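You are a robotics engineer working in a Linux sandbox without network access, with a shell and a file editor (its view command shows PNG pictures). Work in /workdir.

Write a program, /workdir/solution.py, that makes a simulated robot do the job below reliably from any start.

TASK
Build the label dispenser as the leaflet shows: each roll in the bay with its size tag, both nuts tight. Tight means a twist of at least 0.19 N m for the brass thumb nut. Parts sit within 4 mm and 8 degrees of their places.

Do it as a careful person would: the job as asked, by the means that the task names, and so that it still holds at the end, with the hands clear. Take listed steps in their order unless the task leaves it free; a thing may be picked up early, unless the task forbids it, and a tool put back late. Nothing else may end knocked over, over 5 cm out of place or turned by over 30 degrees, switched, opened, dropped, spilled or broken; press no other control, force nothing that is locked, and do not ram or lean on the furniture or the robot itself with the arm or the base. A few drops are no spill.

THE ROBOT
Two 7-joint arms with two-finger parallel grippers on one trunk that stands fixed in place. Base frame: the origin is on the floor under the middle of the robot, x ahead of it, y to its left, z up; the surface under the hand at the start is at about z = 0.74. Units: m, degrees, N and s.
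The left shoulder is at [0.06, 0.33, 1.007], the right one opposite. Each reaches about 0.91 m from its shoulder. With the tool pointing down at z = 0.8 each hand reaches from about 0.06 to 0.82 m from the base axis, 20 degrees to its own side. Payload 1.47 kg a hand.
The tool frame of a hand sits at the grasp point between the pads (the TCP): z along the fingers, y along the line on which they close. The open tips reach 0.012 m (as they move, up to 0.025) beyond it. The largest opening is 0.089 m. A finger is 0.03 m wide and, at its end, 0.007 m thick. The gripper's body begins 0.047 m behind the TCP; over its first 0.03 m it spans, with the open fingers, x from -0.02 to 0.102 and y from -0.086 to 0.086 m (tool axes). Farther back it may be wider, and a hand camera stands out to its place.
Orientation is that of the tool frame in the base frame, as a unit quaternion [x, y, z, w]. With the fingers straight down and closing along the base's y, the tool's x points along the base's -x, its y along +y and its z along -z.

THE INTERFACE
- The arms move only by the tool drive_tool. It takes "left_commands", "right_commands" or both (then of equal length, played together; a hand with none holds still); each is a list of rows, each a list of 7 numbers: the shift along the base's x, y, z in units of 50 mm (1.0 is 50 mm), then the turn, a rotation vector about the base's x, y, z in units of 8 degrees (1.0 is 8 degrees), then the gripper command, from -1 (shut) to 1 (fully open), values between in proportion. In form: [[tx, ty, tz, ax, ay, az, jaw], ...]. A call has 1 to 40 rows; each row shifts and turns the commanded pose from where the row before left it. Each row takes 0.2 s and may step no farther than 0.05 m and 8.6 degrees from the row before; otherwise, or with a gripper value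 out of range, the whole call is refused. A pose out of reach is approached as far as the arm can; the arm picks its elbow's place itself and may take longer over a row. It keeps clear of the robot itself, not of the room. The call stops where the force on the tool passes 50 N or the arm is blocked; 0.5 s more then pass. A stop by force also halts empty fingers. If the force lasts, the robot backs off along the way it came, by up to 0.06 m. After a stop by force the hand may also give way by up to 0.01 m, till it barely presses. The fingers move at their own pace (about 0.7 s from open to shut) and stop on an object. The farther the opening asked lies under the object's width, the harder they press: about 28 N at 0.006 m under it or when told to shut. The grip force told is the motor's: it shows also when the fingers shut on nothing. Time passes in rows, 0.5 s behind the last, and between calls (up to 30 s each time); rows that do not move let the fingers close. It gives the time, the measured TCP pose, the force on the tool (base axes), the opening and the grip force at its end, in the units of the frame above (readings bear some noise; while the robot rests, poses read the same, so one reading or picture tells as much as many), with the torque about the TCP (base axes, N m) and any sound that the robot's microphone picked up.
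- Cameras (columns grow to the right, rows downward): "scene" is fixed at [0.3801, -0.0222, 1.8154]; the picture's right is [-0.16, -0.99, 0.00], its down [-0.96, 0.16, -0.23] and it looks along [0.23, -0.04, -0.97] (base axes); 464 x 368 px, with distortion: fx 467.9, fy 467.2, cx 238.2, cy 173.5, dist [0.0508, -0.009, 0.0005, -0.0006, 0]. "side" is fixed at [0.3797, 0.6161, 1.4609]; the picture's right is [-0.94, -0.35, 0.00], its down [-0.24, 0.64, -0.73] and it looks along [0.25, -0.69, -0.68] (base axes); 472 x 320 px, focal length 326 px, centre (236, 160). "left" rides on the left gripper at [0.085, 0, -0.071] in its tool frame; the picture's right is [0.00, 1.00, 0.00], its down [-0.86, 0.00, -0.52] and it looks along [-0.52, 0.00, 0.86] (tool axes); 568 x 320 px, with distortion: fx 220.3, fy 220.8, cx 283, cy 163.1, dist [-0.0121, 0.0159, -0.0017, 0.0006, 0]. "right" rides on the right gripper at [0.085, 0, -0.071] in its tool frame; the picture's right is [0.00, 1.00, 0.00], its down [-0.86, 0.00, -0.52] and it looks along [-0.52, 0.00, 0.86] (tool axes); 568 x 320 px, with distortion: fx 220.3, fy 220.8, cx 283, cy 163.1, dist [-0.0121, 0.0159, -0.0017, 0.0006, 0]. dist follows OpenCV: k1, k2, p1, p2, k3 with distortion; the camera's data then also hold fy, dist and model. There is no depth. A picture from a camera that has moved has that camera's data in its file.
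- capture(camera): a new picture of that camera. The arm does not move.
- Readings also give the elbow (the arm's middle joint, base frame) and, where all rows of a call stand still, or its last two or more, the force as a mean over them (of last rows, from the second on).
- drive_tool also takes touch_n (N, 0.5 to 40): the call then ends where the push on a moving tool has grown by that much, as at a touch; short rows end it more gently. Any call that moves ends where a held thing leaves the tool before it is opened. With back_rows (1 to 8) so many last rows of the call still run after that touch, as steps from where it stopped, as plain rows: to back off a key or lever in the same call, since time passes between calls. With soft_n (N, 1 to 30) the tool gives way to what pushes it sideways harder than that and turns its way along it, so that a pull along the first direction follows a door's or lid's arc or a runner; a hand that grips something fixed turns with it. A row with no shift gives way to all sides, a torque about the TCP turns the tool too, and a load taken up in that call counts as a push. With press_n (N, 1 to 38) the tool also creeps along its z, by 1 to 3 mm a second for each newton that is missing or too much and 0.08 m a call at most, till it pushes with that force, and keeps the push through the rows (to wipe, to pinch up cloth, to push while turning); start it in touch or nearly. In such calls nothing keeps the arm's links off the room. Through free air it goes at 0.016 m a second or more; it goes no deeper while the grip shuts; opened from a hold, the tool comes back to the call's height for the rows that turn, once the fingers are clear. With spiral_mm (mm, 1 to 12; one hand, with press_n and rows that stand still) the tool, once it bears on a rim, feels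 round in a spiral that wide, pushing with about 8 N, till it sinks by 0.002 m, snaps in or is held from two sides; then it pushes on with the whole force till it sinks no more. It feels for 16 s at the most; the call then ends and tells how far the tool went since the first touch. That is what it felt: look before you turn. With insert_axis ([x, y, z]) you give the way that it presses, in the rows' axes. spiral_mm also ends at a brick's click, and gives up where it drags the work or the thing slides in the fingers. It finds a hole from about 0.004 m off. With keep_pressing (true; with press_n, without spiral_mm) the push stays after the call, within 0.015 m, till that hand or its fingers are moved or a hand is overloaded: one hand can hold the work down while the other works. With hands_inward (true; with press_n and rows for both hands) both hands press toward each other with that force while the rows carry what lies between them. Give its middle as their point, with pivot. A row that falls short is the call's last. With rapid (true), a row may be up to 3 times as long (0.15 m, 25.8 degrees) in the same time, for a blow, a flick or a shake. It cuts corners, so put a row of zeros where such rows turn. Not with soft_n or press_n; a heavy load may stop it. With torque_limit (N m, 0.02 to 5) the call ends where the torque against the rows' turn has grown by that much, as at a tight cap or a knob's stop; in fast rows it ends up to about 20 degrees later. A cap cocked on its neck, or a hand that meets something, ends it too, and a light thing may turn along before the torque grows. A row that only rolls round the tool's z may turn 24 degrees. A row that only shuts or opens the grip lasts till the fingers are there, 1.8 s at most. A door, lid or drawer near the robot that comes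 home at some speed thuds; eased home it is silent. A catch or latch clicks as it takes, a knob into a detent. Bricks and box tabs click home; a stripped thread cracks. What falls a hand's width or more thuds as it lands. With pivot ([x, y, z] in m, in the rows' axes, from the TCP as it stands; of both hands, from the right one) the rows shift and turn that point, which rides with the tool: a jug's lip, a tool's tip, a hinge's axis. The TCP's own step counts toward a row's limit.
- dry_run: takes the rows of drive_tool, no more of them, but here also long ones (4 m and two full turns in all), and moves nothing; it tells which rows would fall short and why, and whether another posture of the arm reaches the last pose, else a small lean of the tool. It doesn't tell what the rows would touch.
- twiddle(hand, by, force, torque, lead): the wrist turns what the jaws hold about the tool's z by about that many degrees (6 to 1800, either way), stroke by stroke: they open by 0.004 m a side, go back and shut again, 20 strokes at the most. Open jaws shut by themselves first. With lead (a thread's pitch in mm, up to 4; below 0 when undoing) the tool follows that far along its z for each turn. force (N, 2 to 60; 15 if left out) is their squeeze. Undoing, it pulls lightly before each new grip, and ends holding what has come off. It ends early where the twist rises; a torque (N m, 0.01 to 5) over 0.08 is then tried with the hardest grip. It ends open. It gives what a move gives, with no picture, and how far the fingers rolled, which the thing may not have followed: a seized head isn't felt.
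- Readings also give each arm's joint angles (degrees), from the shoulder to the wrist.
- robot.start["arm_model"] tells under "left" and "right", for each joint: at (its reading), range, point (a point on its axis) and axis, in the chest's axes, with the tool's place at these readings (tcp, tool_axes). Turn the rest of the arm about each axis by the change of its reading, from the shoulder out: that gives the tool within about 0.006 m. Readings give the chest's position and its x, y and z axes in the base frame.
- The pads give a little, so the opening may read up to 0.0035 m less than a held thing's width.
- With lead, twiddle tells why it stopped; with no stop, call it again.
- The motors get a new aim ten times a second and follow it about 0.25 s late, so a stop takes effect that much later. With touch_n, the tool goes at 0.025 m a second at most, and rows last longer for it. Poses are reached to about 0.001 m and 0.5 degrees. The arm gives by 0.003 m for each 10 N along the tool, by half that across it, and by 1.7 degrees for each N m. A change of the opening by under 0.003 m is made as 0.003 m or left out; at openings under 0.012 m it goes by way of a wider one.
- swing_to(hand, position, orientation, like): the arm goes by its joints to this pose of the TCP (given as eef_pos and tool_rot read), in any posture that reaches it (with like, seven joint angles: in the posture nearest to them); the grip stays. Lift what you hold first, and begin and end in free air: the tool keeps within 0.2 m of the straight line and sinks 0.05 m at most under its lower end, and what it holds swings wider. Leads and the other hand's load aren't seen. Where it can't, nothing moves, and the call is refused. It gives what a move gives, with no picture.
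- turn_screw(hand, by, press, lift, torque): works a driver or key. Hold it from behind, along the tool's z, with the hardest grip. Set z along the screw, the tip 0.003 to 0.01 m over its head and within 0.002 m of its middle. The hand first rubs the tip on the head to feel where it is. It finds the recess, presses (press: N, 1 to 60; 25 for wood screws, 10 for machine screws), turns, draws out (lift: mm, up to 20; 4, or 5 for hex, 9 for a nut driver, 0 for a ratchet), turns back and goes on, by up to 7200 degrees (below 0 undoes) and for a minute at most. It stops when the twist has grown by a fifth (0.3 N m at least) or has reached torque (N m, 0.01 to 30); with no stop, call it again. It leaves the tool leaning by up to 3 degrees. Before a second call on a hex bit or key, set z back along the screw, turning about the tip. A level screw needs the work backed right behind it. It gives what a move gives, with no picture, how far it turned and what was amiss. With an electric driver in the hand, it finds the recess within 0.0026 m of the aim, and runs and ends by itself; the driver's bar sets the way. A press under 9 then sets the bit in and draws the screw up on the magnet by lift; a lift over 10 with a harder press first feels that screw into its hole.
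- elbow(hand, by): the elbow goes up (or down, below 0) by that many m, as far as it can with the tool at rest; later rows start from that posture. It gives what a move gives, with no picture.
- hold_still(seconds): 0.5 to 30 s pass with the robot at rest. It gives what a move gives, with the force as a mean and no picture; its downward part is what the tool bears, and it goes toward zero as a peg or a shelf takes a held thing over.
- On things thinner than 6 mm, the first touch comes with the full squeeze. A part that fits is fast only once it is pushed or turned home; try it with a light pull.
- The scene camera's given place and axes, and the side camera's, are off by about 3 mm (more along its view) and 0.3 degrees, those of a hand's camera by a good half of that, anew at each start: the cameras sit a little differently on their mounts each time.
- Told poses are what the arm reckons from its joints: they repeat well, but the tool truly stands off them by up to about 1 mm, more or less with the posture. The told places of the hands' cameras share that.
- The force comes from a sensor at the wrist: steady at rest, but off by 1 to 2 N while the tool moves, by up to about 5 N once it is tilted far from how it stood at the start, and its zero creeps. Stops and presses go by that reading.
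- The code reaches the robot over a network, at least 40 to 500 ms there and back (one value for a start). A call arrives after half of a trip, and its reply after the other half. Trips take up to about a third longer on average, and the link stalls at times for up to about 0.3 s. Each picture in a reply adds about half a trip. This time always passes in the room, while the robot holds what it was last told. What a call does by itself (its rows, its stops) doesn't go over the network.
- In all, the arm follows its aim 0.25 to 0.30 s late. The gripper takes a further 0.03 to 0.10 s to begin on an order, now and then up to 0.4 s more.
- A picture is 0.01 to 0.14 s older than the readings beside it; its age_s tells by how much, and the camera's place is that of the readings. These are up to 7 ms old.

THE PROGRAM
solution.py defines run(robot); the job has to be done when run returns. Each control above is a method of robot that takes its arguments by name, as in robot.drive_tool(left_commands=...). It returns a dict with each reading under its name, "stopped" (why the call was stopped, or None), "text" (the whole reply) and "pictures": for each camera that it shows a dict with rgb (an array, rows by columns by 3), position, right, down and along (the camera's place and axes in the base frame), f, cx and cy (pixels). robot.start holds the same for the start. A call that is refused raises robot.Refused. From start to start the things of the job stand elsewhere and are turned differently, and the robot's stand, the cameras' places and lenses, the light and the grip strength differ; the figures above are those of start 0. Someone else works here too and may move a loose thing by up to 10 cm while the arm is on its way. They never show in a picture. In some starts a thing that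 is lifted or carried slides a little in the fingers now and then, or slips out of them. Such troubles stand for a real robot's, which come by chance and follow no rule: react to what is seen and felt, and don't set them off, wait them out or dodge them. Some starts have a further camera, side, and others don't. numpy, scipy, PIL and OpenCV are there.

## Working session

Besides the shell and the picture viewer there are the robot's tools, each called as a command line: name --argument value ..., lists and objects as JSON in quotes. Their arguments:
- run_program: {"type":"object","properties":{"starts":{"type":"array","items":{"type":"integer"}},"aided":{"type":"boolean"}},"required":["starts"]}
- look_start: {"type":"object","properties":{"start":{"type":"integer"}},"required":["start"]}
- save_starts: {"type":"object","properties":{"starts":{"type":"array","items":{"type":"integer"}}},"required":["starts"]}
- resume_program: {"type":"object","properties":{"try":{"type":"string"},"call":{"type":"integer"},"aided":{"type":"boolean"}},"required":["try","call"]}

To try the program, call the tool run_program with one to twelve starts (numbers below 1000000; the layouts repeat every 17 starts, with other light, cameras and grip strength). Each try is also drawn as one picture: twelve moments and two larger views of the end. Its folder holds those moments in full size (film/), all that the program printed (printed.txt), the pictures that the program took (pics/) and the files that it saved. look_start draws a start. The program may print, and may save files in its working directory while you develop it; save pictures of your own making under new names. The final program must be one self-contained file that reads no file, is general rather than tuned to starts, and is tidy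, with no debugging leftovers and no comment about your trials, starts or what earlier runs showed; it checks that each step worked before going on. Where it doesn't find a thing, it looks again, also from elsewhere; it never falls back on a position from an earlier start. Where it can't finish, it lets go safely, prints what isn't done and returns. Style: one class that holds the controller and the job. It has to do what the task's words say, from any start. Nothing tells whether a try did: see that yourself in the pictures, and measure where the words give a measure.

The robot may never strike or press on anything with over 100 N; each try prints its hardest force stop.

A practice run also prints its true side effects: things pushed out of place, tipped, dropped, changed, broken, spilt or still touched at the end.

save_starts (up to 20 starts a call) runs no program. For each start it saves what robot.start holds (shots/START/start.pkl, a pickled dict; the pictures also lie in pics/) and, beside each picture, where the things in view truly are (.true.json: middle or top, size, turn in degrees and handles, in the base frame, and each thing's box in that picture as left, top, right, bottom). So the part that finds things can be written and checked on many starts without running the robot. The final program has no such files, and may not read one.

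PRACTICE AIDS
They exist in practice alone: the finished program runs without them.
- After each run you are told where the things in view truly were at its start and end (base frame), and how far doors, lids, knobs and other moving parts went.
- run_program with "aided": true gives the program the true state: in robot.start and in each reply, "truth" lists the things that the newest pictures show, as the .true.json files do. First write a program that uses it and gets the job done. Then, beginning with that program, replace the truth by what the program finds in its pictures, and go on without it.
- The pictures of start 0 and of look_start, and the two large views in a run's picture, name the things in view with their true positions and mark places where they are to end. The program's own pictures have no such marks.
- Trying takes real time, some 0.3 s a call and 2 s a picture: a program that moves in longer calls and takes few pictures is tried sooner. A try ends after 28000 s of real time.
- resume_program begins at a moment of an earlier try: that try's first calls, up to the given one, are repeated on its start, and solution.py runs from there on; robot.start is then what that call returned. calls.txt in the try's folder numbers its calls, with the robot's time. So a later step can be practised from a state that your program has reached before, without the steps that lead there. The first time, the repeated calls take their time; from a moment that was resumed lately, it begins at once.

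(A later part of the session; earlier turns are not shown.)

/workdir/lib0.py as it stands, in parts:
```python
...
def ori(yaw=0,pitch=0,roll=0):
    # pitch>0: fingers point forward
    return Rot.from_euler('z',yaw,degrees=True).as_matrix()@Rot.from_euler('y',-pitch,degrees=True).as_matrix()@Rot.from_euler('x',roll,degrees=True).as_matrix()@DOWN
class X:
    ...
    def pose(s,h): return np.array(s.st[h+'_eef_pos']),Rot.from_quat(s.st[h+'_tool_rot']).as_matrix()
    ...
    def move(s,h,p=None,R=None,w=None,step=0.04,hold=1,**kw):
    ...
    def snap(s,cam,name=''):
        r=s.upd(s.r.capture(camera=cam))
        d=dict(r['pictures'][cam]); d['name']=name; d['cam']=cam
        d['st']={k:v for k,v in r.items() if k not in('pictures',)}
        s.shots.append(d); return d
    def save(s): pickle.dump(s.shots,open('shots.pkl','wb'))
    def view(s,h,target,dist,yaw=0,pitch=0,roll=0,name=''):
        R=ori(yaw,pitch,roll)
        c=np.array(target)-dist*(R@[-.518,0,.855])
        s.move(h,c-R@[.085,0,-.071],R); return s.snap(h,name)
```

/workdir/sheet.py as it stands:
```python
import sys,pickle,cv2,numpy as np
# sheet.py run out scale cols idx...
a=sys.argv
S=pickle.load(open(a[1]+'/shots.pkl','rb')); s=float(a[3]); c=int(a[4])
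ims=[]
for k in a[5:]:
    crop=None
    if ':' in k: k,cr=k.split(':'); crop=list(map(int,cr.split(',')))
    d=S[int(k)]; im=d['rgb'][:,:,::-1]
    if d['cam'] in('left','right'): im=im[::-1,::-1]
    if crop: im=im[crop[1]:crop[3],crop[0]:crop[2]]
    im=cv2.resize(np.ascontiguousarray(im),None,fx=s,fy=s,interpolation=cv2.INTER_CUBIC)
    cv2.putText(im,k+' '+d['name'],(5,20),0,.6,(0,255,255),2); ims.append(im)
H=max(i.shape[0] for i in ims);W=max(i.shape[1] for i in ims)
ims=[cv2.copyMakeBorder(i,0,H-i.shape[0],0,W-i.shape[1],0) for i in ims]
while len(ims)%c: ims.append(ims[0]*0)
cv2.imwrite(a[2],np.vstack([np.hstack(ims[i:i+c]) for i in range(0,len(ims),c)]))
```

View /workdir/v/a.png

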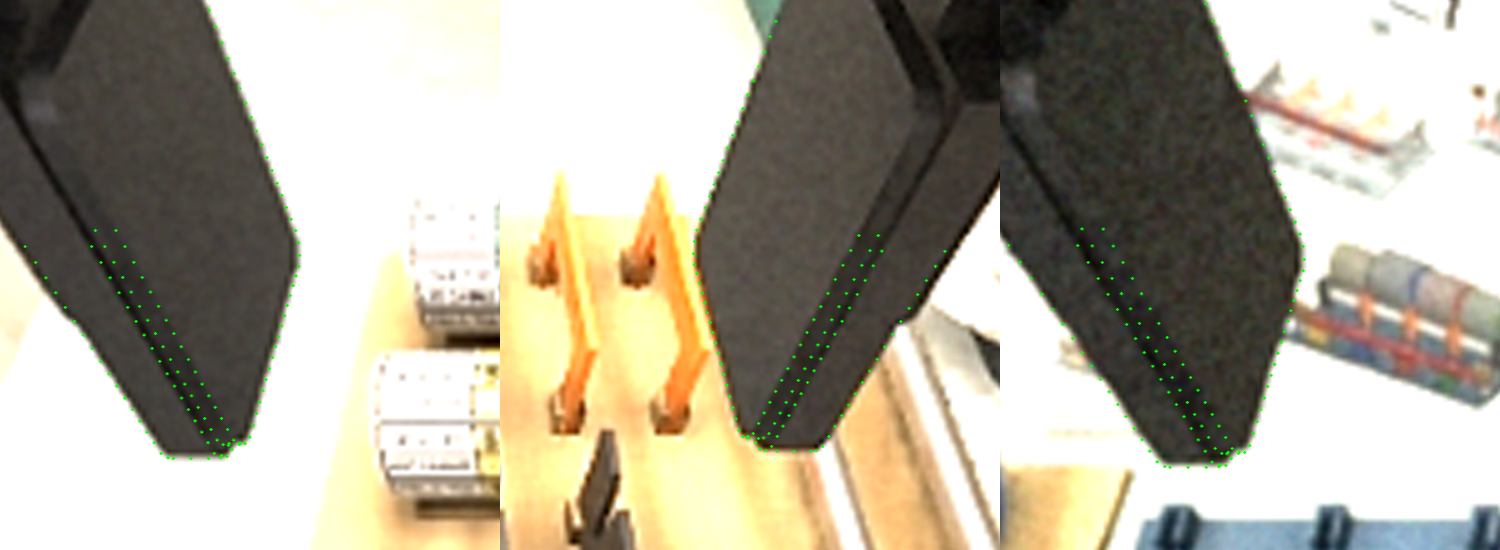

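```bash
cd /workdir
cat lib0.py > solution.py; cat >> solution.py <<'E'
def run(robot):
    x=X(robot); B=np.array([.5,0,.74]); h='right'
    P=lambda a,b,c:B+np.array([a,b,c])*1e-3
    def go(h,p,R=None,**k):
        r=x.move(h,p,R,**k)
        for i in range(2):
            if not r['stopped'] and np.linalg.norm(x.pose(h)[0]-p)>.0003 and not k.get('touch_n'): r=x.move(h,p,R)
        return r
    def put(h,p,R,n=4):
        go(h,p+[0,0,.018],R)
        r=x.move(h,p+[0,0,-.003],R,step=.003,touch_n=n); print('  put dz',(x.pose(h)[0]-p)*1000,r['text'][-200:] if r['stopped'] else '')
        r=x.move(h,x.pose(h)[0]+[0,0,-.005],R,step=.002,touch_n=12); print('  put dz',(x.pose(h)[0]-p)*1000,[l for l in r['text'].split('\n') if 'sound' in l or 'hear' in l])
    x.move('left',[.35,.45,1.0],ori())
    def plate(src,dst,z):
        x.move(h,P(*src,130),ori(),w=.025); go(h,P(*src,z),ori()); x.move(h,w=0,hold=3); x.snap(h,'held')
        x.move(h,P(*src,z+15),step=.01); x.move(h,P(*src,130)); x.move(h,P(*dst,130)); put(h,P(*dst,z),ori()); x.snap(h,'put')
        x.move(h,w=.025,hold=2); x.move(h,P(*dst,130))
    plate((-115,-200),(33,134),60); plate((-115,-245),(33,-134),60)
    for y,xx in((-345,57),(-395,9)):
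        x.move(h,P(-40,y,130),ori(),w=.035); go(h,P(-40,y,38),ori()); x.move(h,w=0,hold=3); x.move(h,P(-40,y,140),step=.02);x.snap(h,'roller')
        x.move(h,P(-40,-150,140),ori(-90)); x.move(h,P(xx,0,120)); put(h,P(xx,0,44),ori(-90)); x.snap(h,'put')
        x.move(h,w=.028,hold=2); x.move(h,P(xx,0,130))
    plate((35,-200),(33,67),66); plate((35,-245),(33,0),66); plate((35,-290),(33,-67),66)
    for xx,z in((-190,38),(-140,42)):
        x.move(h,P(xx,0,130),ori(-90),w=.035); go(h,P(xx,0,36),ori(-90)); x.move(h,w=0,hold=3); x.move(h,P(xx,0,80),step=.02)
        x.move(h,P(-57,0,80)); go(h,P(-57,0,68),ori(-90)); x.snap(h,'strip'); put(h,P(-57,0,z+2),ori(-90)); x.move(h,w=.03,hold=2); x.move(h,P(-57,0,130))
    x.move(h,[.4,-.35,1.0],ori(),w=.089)
    x.view('left',P(-170,300,15),.16,name='nuts'); x.view('left',P(-170,340,15),.16,yaw=90,name='nuts');x.view('left',P(-170,330,15),.17,pitch=20,name='nuts')
    x.move('left',P(-100,150,200)); x.view('left',P(0,0,30),.25,name='all'); x.view('left',P(-57,140,30),.17,name='stud')
    x.save()
E
```

```text
(no output)
```

run_program --starts '[5]' --aided true

```text
start 5: the program ran to its end; ended at 233 s after 164 calls; force stops 0; side effects: none; picture: runs/006_start5/film.png
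truly, at the start (base frame, m): dispenser base middle [0.5, 0.0, 0.762], turned -90.0 degrees; notched cheek middle [0.385, -0.2, 0.775], turned -90.0 degrees; notched cheek middle [0.385, -0.245, 0.775], turned -90.0 degrees; roll divider middle [0.535, -0.2, 0.775], turned -90.0 degrees; roll divider middle [0.535, -0.245, 0.775], turned -90.0 degrees; roll divider middle [0.535, -0.29, 0.775], turned -90.0 degrees; bed roller middle [0.46, -0.345, 0.764], turned 0.0 degrees; bed roller middle [0.46, -0.395, 0.764], turned 0.0 degrees; small size roll middle [0.47, 0.35, 0.78], turned -90.0 degrees; small size tag middle [0.385, 0.263, 0.764], turned -90.0 degrees; medium size roll middle [0.575, 0.24, 0.786], turned -90.0 degrees; medium size tag middle [0.385, 0.391, 0.764], turned -90.0 degrees; large size roll middle [0.47, 0.24, 0.784], turned -90.0 degrees; large size tag middle [0.385, 0.199, 0.764], turned -90.0 degrees; extra large size roll middle [0.575, 0.35, 0.782], turned -90.0 degrees; extra large size tag middle [0.385, 0.327, 0.764], turned -90.0 degrees
truly, at the end (base frame, m): dispenser base middle [0.5, 0.0, 0.762], turned -90.0 degrees; notched cheek middle [0.533, 0.134, 0.775], turned -90.0 degrees; notched cheek middle [0.533, -0.134, 0.775], turned -90.0 degrees; roll divider middle [0.534, 0.067, 0.775], turned -90.0 degrees; roll divider middle [0.533, 0.0, 0.775], turned -90.0 degrees; roll divider middle [0.534, -0.067, 0.775], turned -90.0 degrees; bed roller middle [0.557, -0.001, 0.77], turned -90.0 degrees; bed roller middle [0.51, 0.001, 0.77], turned -90.0 degrees; small size roll middle [0.47, 0.35, 0.78], turned -90.0 degrees; small size tag middle [0.385, 0.263, 0.764], turned -90.0 degrees; medium size roll middle [0.575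, 0.24, 0.786], turned -90.0 degrees; medium size tag middle [0.385, 0.391, 0.764], turned -90.0 degrees; large size roll middle [0.47, 0.24, 0.784], turned -90.0 degrees; large size tag middle [0.385, 0.199, 0.764], turned -90.0 degrees; extra large size roll middle [0.575, 0.35, 0.782], turned -90.0 degrees; extra large size tag middle [0.385, 0.327, 0.764], turned -90.0 degrees
] w 0.0178 28.3 q [31.1, 20.8, 10.1, 119.8, -5.8, 40.0, -45.1] []
right t 206.2 err [0.2 0.4 0.5] [-0.2 -0.1 -0. ] F [0.0, 0.5, -0.2] T [-0.08, 0.0, -0.01] w 0.0178 27.4 q [31.0, 20.8, 10.1, 119.7, -5.8, 40.0, -45.1] []
right t 207.3 err [ 0.3 -0.5 -0.5] [0.4 0.2 0.2] F [-0.1, 0.9, -0.4] T [-0.1, -0.02, 0.01] w 0.0178 28.2 q [30.4, 20.8, 10.4, 120.0, -5.0, 39.6, -46.0] []
STOP stopped in row 7 (right hand): the force on the tool changed by as much as was asked; the commanded pose now lies on the row's line, as far along as the tool got
right t 209.3 err [0.7 0.  8.3] [ 0.2 -0.2  0.1] F [0.0, 0.6, 0.6] T [-0.12, -0.03, -0.03] w 0.0178 28.1 q [30.9, 22.2, 10.0, 120.3, -6.1, 37.6, -45.1] []
  put dz [0.7 0.  5.3] .0], [0.0, 1.0, 0.0], [0.0, 0.0, 1.0]]
stopped in row 7 (right hand): the force on the tool changed by as much as was asked; the commanded pose now lies on the row's line, as far along as the tool got
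right t 210.7 err [0.1 0.7 4.8] [-0.1  0.1  0.1] F [-1.8, -0.5, 8.6] T [-0.09, 0.02, -0.04] w 0.0178 27.7 q [31.0, 22.6, 10.0, 119.7, -6.2, 38.3, -45.0] []
  put dz [0.8 0.7 5.1] []
right t 212.6 err [-0.2 -0.1  0.3] [0. 0. 0.] F [-0.2, 0.5, 0.1] T [-0.08, -0.02, 0.0] w 0.0297 0.1 q [31.0, 22.5, 10.0, 119.8, -6.2, 38.3, -44.9] []
right t 214.0 err [-0.6 -0.6 -5.1] [0. 0. 0.] F [0.0, 0.5, 0.4] T [-0.08, -0.01, -0.01] w 0.0297 0.1 q [29.7, 14.0, 11.6, 117.5, -3.7, 49.0, -46.7] []
right t 217.3 err [-0.1 -0.2  0.3] [ 0.   0.1 -0.1] F [-0.1, 0.9, 0.0] T [-0.13, -0.01, 0.0] w 0.0889 0.1 q [16.7, -27.7, -17.0, 136.5, -8.3, 70.5, -175.5] []
left t 219.3 err [-0.8  0.8 -0.3] [ 0.   0.  -0.1] F [0.4, 0.0, 0.5] T [0.0, 0.06, -0.01] w 0.0889 0.1 q [55.2, -37.0, -56.4, 164.4, -43.1, 47.3, -142.7] []
left t 222.7 err [ 0.2 -0.7 -0.2] [-0.2  0.   0.1] F [0.2, -0.4, 0.7] T [0.06, 0.04, -0.01] w 0.0889 0.0 q [34.1, -30.5, -42.8, 166.2, -31.1, 41.6, -70.1] []
left t 226.8 err [5.3 0.5 0.5] [-1.3  1.7  7.2] F [0.2, -0.8, 0.6] T [0.12, 0.06, 0.04] w 0.0889 0.0 q [44.9, -93.0, -74.3, 180.9, -88.3, 81.0, -126.0] []
left t 229.0 err [-0.7  0.   0. ] [0.1 0.  0.1] F [0.1, -0.7, 0.4] T [0.11, 0.03, 0.03] w 0.0889 0.1 q [110.4, -63.6, -60.5, 144.3, -69.9, 82.4, -90.6] []
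left t 230.8 err [-0.5  0.4  0.2] [0.  0.  0.1] F [0.0, 0.1, 0.8] T [-0.02, 0.0, 0.0] w 0.0889 0.0 q [152.4, -59.2, -87.3, 107.2, -59.7, 83.5, -101.3] []
left t 232.6 err [-0.4 -0.3 -0.4] [-0.2 -0.1  0.1] F [-0.1, -0.2, 0.7] T [0.02, 0.0, 0.0] w 0.0889 0.0 q [124.0, -64.5, -85.1, 130.6, -67.3, 77.1, -106.7] []
```

```bash
cd /workdir; sed 's/ q \[.*//; s/STOP.*/STOP/; s/^right t//; s/ \.0\], .*//' runs/006_start5/printed.txt | grep -v '^stopped' > o1; head -24 o1; echo ...; grep -B1 'put dz' o1 | grep -v '^--' | tail -n +5 | cut -c1-110;  python3 sheet.py runs/006_start5 v/a.png 1.3 2 0 1 4 5 14 19
```

```text
left t 2.0 err [-0.7 -0.4 -0.1] [0. 0. 0.] F [0.1, 0.1, 0.1] T [-0.02, 0.02, 0.0] w 0.0889 0.1
 4.1 err [-0.7 -0.7  0.7] [ 0.1 -0.1  0. ] F [-0.1, -0.1, 0.0] T [0.01, -0.01, 0.01] w 0.0248 0.0
 5.3 err [ 0.2 -0.7  0. ] [0.  0.2 0. ] F [-0.1, 0.1, 0.0] T [-0.01, -0.02, 0.0] w 0.0248 0.1
 6.4 err [0.3 0.4 0.1] [0.  0.2 0. ] F [-0.1, 0.1, 0.1] T [-0.02, -0.01, 0.0] w 0.0248 0.0
 7.4 err [ 0.3  0.4 -0.8] [-0.1 -0.3  0. ] F [0.1, 0.1, 0.3] T [-0.01, 0.02, 0.0] w 0.0248 0.0
 9.1 err [0.  0.  0.1] [0. 0. 0.] F [0.0, 0.1, 0.1] T [-0.02, 0.0, 0.0] w 0.0038 26.0
 10.4 err [ 0.2 -0.8  0.1] [0. 0. 0.] F [0.1, -0.1, -0.6] T [0.01, 0.01, 0.01] w 0.0038 25.7
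 11.7 err [0.1 0.9 0.4] [ 0.  -0.1  0. ] F [0.0, 0.0, -0.4] T [0.01, 0.0, 0.0] w 0.0038 25.5
 14.5 err [-0.2 -0.4 -0.6] [-0.   0.1 -0. ] F [-0.2, 0.1, -0.5] T [-0.02, -0.03, 0.01] w 0.0038 25.2
 15.8 err [-0.2  0.4  0.6] [0.1 0.1 0. ] F [0.1, -0.1, -0.3] T [0.03, 0.01, 0.01] w 0.0038 25.7
 16.8 err [-0.4  0.3 -0.6] [0.1 0.1 0. ] F [0.2, -0.3, -0.3] T [0.04, 0.03, 0.01] w 0.0038 25.0
 17.9 err [ 0.2 -0.8  0.7] [-0.1 -0.5  0. ] F [0.0, 0.0, -0.2] T [0.0, 0.0, 0.0] w 0.0038 25.9
 20.3 err [0.5 0.4 2.3] [ 0.1 -0.2  0. ] F [-0.4, -0.7, 2.9] T [-0.01, -0.1, 0.0] w 0.0038 25.1
  put dz [ 0.5  0.4 -0.7] 
STOP
 21.9 err [0.4 0.4 4.8] [-0.5  0.1  0. ] F [0.1, -0.2, 0.2] T [0.0, 0.01, 0.0] w 0.0038 26.1
  put dz [ 0.9  0.8 -0.9] []
 23.5 err [0. 0. 0.] [0. 0. 0.] F [0.0, -0.1, 0.0] T [0.01, 0.0, 0.01] w 0.0248 0.1
 24.8 err [ 0.4  0.  -0.5] [-0.  -0.1  0. ] F [0.2, 0.1, -0.2] T [-0.02, 0.02, 0.0] w 0.0248 0.1
 28.0 err [-0.4 -0.8 -0.9] [ 0.2 -0.2  0.1] F [0.0, 0.2, -0.1] T [-0.03, 0.0, 0.0] w 0.0248 0.1
 29.2 err [-0.1  0.6 -0.1] [-0.2  0.2  0.1] F [0.1, 0.0, 0.0] T [0.0, 0.02, 0.01] w 0.0248 0.0
 30.2 err [ 0.6 -0.6  0.4] [ 0.3  0.1 -0.5] F [0.3, 0.0, 0.0] T [-0.01, 0.04, 0.0] w 0.0248 0.0
 31.3 err [-0.3  0.   0.7] [-0.3 -0.3  0.1] F [-0.1, 0.0, 0.2] T [-0.02, -0.01, 0.0] w 0.0248 0.0
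 33.0 err [ 0.2  0.7 -0.4] [0. 0. 0.] F [-0.1, -0.8, 0.1] T [0.01, 0.01, -0.02] w 0.0038 25.2
...
 43.1 err [0.6 0.3 3.6] [-0.1  0.1  0.1] F [0.0, -0.3, 0.9] T [0.0, 0.01, 0.0] w 0.0038 25.7
  put dz [0.6 0.3 0.6]
 44.7 err [-0.3  0.3  4.7] [-0.2 -0.1  0. ] F [0.3, -0.1, -0.1] T [0.01, 0.02, 0.0] w 0.0038 25.9
  put dz [0.3 0.6 0.3] []
 68.4 err [ 0.  -0.   2.5] [-0.3 -0.2 -0. ] F [0.3, 0.4, 0.3] T [-0.14, 0.04, 0.01] w 0.0157 27.8
  put dz [ 0.  -0.  -0.5]
 69.9 err [0.  0.1 5. ] [-0.3 -0.2 -0. ] F [-4.7, -2.0, 9.4] T [-0.19, 0.1, 0.01] w 0.0157 28.2
  put dz [ 0.   0.1 -0.5] []
 95.2 err [0.  0.5 3.1] [ 0.  -0.2 -0.2] F [-0.1, 0.4, 0.3] T [-0.02, 0.01, -0.01] w 0.0157 28.1
  put dz [0.  0.5 0.1]
 96.7 err [0.7 0.2 5.3] [ 0.  -0.3 -0. ] F [-3.5, -2.0, 9.4] T [-0.12, 0.08, 0.08] w 0.0157 28.0
  put dz [0.7 0.7 0.4] []
 117.2 err [-0.2  0.4  3.2] [0.  0.  0.1] F [-0.2, 0.0, 0.9] T [-0.05, 0.01, -0.01] w 0.0038 26.2
  put dz [-0.2  0.4  0.2]
 118.7 err [1.  0.3 4.8] [-0.1 -0.1  0.1] F [-4.6, -2.9, 8.6] T [-0.18, -0.25, -0.05] w 0.0038 25.5
  put dz [0.8 0.7 0. ] []
 140.8 err [0.5 0.3 2.7] [-0.1  0.   0.2] F [0.2, 0.3, 0.3] T [-0.03, 0.03, 0.0] w 0.0038 25.1
  put dz [ 0.5  0.3 -0.3]
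 142.3 err [0.8 0.3 5. ] [ 0.  -0.1  0. ] F [-2.0, -1.6, 7.6] T [-0.16, -0.25, -0.08] w 0.0038 25.4
  put dz [ 1.3  0.6 -0.3] []
 161.5 err [-0.2  0.1  3.4] [-0.1 -0.2  0. ] F [0.2, 0.4, 1.0] T [-0.09, 0.1, 0.01] w 0.0038 25.7
  put dz [-0.2  0.1  0.4]
 162.9 err [0.4 0.6 4.5] [-0.1 -0.3  0.1] F [-5.6, -1.7, 10.0] T [-0.18, -0.16, 0.0] w 0.0038 25.6
  put dz [ 0.2  0.7 -0.1] []
 186.4 err [-0.3 -0.2  4.1] [ 0.1 -0.2 -0. ] F [-0.2, 0.7, 0.3] T [-0.09, 0.0, 0.0] w 0.0178 28.1
  put dz [-0.3 -0.2  1.1]
 187.8 err [0.7 0.8 4.8] [ 0.1 -0.2 -0. ] F [-2.8, -0.6, 9.4] T [-0.11, 0.1, 0.01] w 0.0178 28.0
  put dz [0.4 0.6 0.9] []
 209.3 err [0.7 0.  8.3] [ 0.2 -0.2  0.1] F [0.0, 0.6, 0.6] T [-0.12, -0.03, -0.03] w 0.0178 28.1
  put dz [0.7 0.  5.3]
 210.7 err [0.1 0.7 4.8] [-0.1  0.1  0.1] F [-1.8, -0.5, 8.6] T [-0.09, 0.02, -0.04] w 0.0178 27.7
  put dz [0.8 0.7 5.1] []
```

View /workdir/v/a.png

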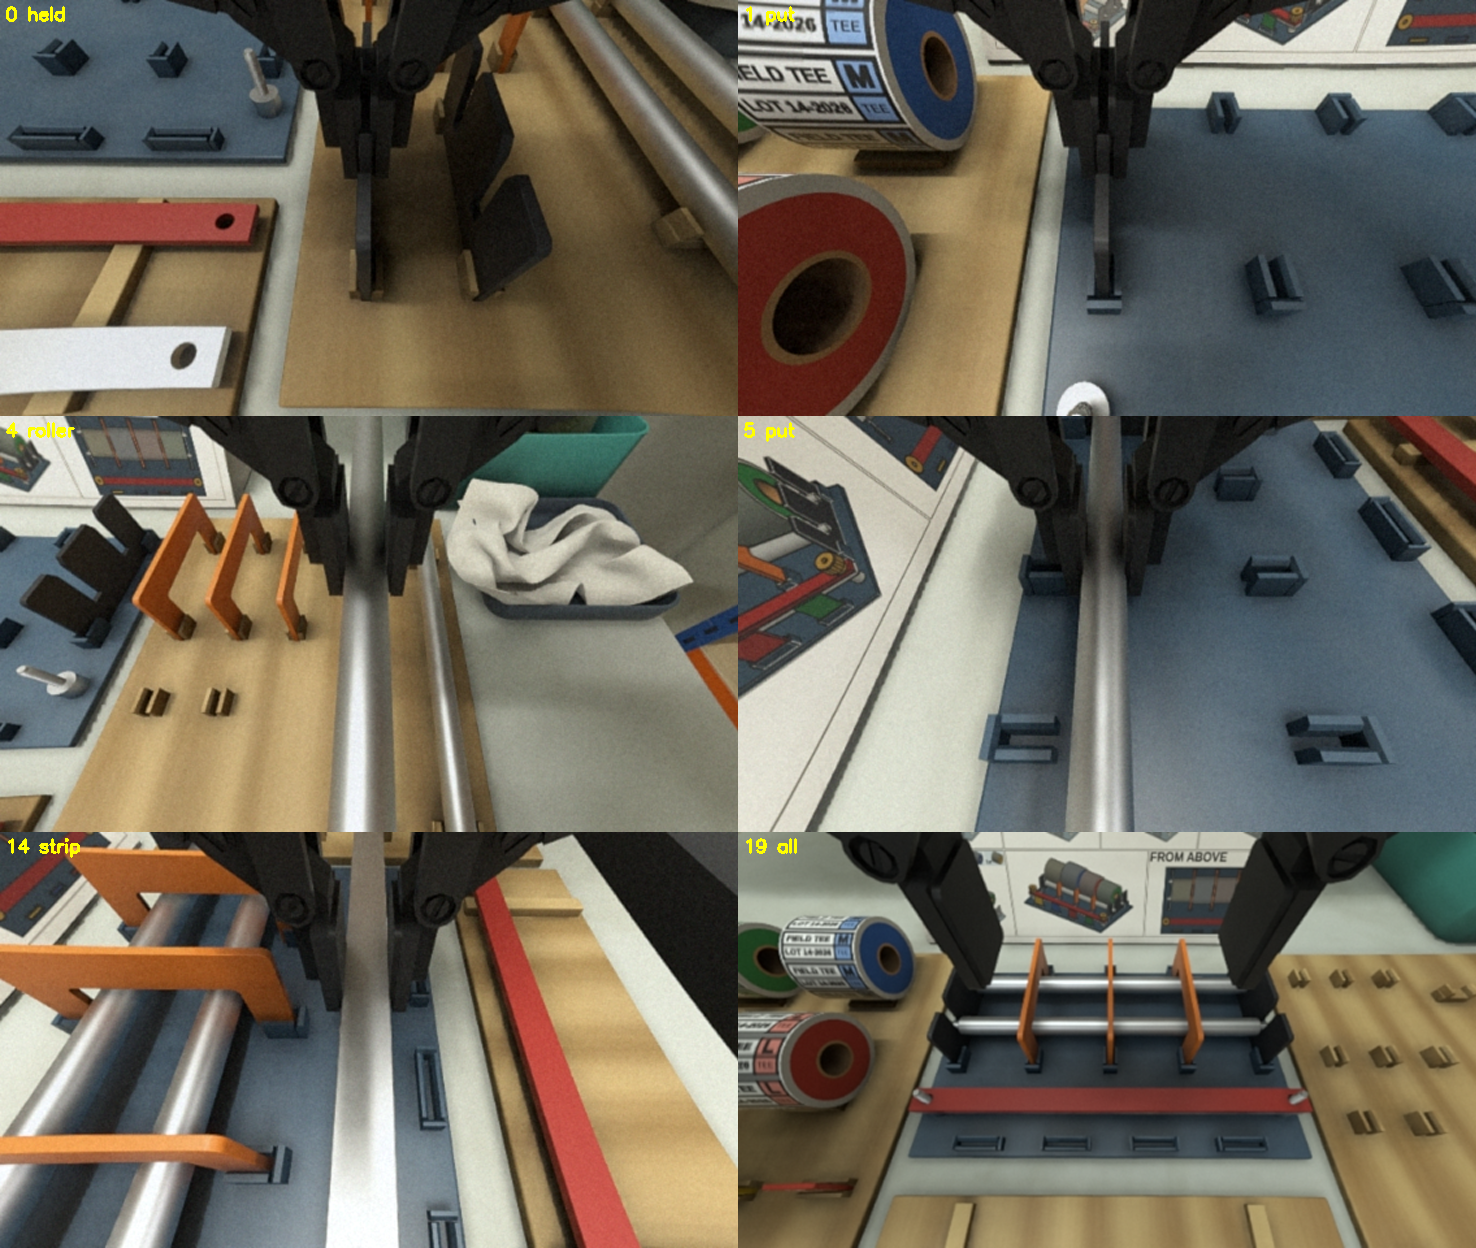

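```bash
cd /workdir; export OMP_NUM_THREADS=1 OPENBLAS_NUM_THREADS=1; cat lib0.py > solution.py; cat >> solution.py <<'E'
def run(robot):
    x=X(robot); B=np.array([.55,0,.74]); h='left'
    P=lambda a,b,c:B+np.array([a,b,c])*1e-3
    x.move('right',[.35,-.35,1.0],ori())
    x.view(h,P(-20,100,0),.25,name='cal')
    x.view(h,P(-150,300,10),.2,name='nuts')
    x.view(h,P(-175,410,10),.14,pitch=-20,name='side')
    x.view(h,P(-175,410,10),.13,yaw=45,name='side')
    x.view(h,P(-175,410,10),.15,yaw=90,pitch=15,name='side')
    x.view(h,P(-175,410,10),.14,yaw=150,pitch=5,name='side')
    x.move(h,P(-150,400,160),ori(200))
    x.view(h,P(-185,310,15),.17,yaw=250,pitch=20,name='up')
    x.view(h,P(-115,263,25),.17,yaw=200,pitch=0,name='tag')
    x.move(h,P(-100,300,200),ori(90))
    x.view(h,P(-30,240,40),.2,yaw=90,pitch=10,name='roll')
    x.view(h,P(20,300,40),.25,yaw=90,pitch=-10,name='roll')
    x.view(h,P(-115,263,25),.17,yaw=90,pitch=-10,name='tag')
    x.save()
E
```

```text
(no output)
```

run_program --starts '[6]' --aided true

```text
start 6: the program ran to its end; ended at 43 s after 25 calls; force stops 0; side effects: none; picture: runs/007_start6/film.png
truly, at the start (base frame, m): dispenser base middle [0.55, 0.0, 0.762], turned -90.0 degrees; notched cheek middle [0.435, -0.2, 0.775], turned -90.0 degrees; notched cheek middle [0.435, -0.245, 0.775], turned -90.0 degrees; roll divider middle [0.585, -0.2, 0.775], turned -90.0 degrees; roll divider middle [0.585, -0.245, 0.775], turned -90.0 degrees; roll divider middle [0.585, -0.29, 0.775], turned -90.0 degrees; bed roller middle [0.51, -0.345, 0.764], turned 0.0 degrees; bed roller middle [0.51, -0.395, 0.764], turned 0.0 degrees; small size roll middle [0.52, 0.35, 0.78], turned -90.0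 degrees; small size tag middle [0.435, 0.263, 0.764], turned -90.0 degrees; medium size roll middle [0.625, 0.24, 0.786], turned -90.0 degrees; medium size tag middle [0.435, 0.391, 0.764], turned -90.0 degrees; large size roll middle [0.52, 0.24, 0.784], turned -90.0 degrees; large size tag middle [0.435, 0.199, 0.764], turned -90.0 degrees; extra large size roll middle [0.625, 0.35, 0.782], turned -90.0 degrees; extra large size tag middle [0.435, 0.327, 0.764], turned -90.0 degrees
truly, at the end (base frame, m): dispenser base middle [0.55, 0.0, 0.762], turned -90.0 degrees; notched cheek middle [0.435, -0.2, 0.775], turned -90.0 degrees; notched cheek middle [0.435, -0.245, 0.775], turned -90.0 degrees; roll divider middle [0.585, -0.2, 0.775], turned -90.0 degrees; roll divider middle [0.585, -0.245, 0.775], turned -90.0 degrees; roll divider middle [0.585, -0.29, 0.775], turned -90.0 degrees; bed roller middle [0.51, -0.345, 0.764], turned 0.0 degrees; bed roller middle [0.51, -0.395, 0.764], turned 0.0 degrees; small size roll middle [0.52, 0.35, 0.78], turned -90.0 degrees; small size tag middle [0.435, 0.263, 0.764], turned -90.0 degrees; medium size roll middle [0.625, 0.24, 0.786], turned -90.0 degrees; medium size tag middle [0.435, 0.391, 0.764], turned -90.0 degrees; large size roll middle [0.52, 0.24, 0.784], turned -90.0 degrees; large size tag middle [0.435, 0.199, 0.764], turned -90.0 degrees; extra large size roll middle [0.625, 0.35, 0.782], turned -90.0 degrees; extra large size tag middle [0.435, 0.327, 0.764], turned -90.0 degrees
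right t 2.4 err [-0.4  0.2 -0.2] [ 0.1 -0.1 -0.1] F [-0.2, 0.2, -0.1] T [-0.03, -0.03, 0.0] w 0.0888 0.1 q [37.2, -45.2, -31.4, 143.2, -22.1, 78.2, -161.4] []
left t 4.8 err [-0.   0.7 -0.4] [0.1 0.  0. ] F [0.2, 0.3, -0.3] T [-0.05, 0.03, 0.0] w 0.0888 0.0 q [64.5, 10.5, -37.4, 121.3, 8.1, 50.6, -157.6] []
left t 7.8 err [-0.2 -0.7 -0. ] [ 0.  -0.1  0. ] F [-0.1, 0.2, 0.0] T [-0.04, 0.0, 0.0] w 0.0888 0.1 q [49.2, -24.1, -45.6, 155.2, -24.5, 44.9, -155.9] []
left t 10.6 err [0.4 0.7 0.1] [-0.2  0.   0. ] F [-0.3, -0.2, 0.0] T [0.04, -0.04, 0.02] w 0.0888 0.0 q [106.3, -23.4, -116.7, 133.3, -27.3, 60.2, -169.9] []
left t 13.8 err [ 0.2 -0.9  0.3] [ 0.  -0.1  0. ] F [-0.3, -0.1, -0.3] T [0.01, -0.04, 0.01] w 0.0888 0.1 q [55.9, -11.8, -75.2, 154.6, -23.2, 30.4, -133.7] []
left t 16.9 err [0.1 1.3 0.2] [0.1 0.2 0. ] F [-0.1, -0.2, -0.1] T [0.04, 0.0, 0.02] w 0.0888 0.0 q [35.2, -13.0, -43.9, 157.5, -41.8, 37.5, -63.2] []
left t 20.5 err [-0.3 -0.6 -0.4] [ 0.2 -0.2  0.2] F [-0.2, -0.2, 0.2] T [0.04, -0.03, 0.01] w 0.0888 0.1 q [30.0, -9.8, -45.5, 155.8, -18.2, 35.9, -29.3] []
left t 23.7 err [0.2 0.1 0. ] [-0.2 -0.2 -0.3] F [0.0, 0.1, -0.4] T [-0.02, 0.0, 0.0] w 0.0888 0.0 q [22.3, -22.3, -33.3, 147.2, -14.8, 52.6, 19.8] []
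left t 26.3 err [-0.1  0.3 -0.7] [ 0.2  0.1 -0. ] F [-0.1, -0.3, 0.0] T [0.04, -0.02, -0.01] w 0.0888 0.2 q [23.4, -8.4, -34.7, 150.8, 16.6, 47.8, 47.1] []
left t 29.6 err [ 0.3 -1.3  0.4] [ 0.  -0.1 -0.2] F [-0.4, -0.1, -0.1] T [0.01, -0.05, 0.0] w 0.0888 0.1 q [32.2, -4.5, -22.2, 144.9, -2.7, 39.1, 31.9] []
left t 34.3 err [-0.8  1.2  1.1] [ 0.1 -0.1  0.2] F [0.1, -0.2, -0.5] T [0.04, 0.02, 0.0] w 0.0888 0.1 q [42.5, -16.8, -36.0, 135.4, -11.6, 58.8, -76.1] []
left t 36.5 err [-0.3 -0.  -1.2] [0.1 0.1 0.3] F [0.1, 0.2, -0.1] T [-0.02, 0.02, 0.02] w 0.0888 0.1 q [48.1, 11.7, -30.2, 120.3, -4.6, 52.9, -68.6] []
left t 38.9 err [0.4 0.9 1.2] [-0.2 -0.2 -0.1] F [0.0, 0.0, -0.1] T [0.0, 0.0, -0.01] w 0.0888 0.0 q [31.4, 11.5, -32.0, 111.5, 18.9, 59.9, -99.9] []
left t 41.8 err [-0.9 -0.1 -0.5] [ 0.   0.2 -0.1] F [0.1, 0.0, -0.2] T [-0.01, 0.02, -0.01] w 0.0888 0.1 q [33.7, -5.8, -29.2, 146.7, 11.6, 38.3, -94.6] []
```

```bash
cd /workdir; python3 sheet.py runs/007_start6 v/a.png 2.2 4 2:190,70,380,230 3:190,70,380,230 4:190,70,380,230 5:190,70,380,230 6:190,70,380,230 7:190,70,380,230 8:190,70,380,230 10:190,70,380,230
```

```text
(no output)
```

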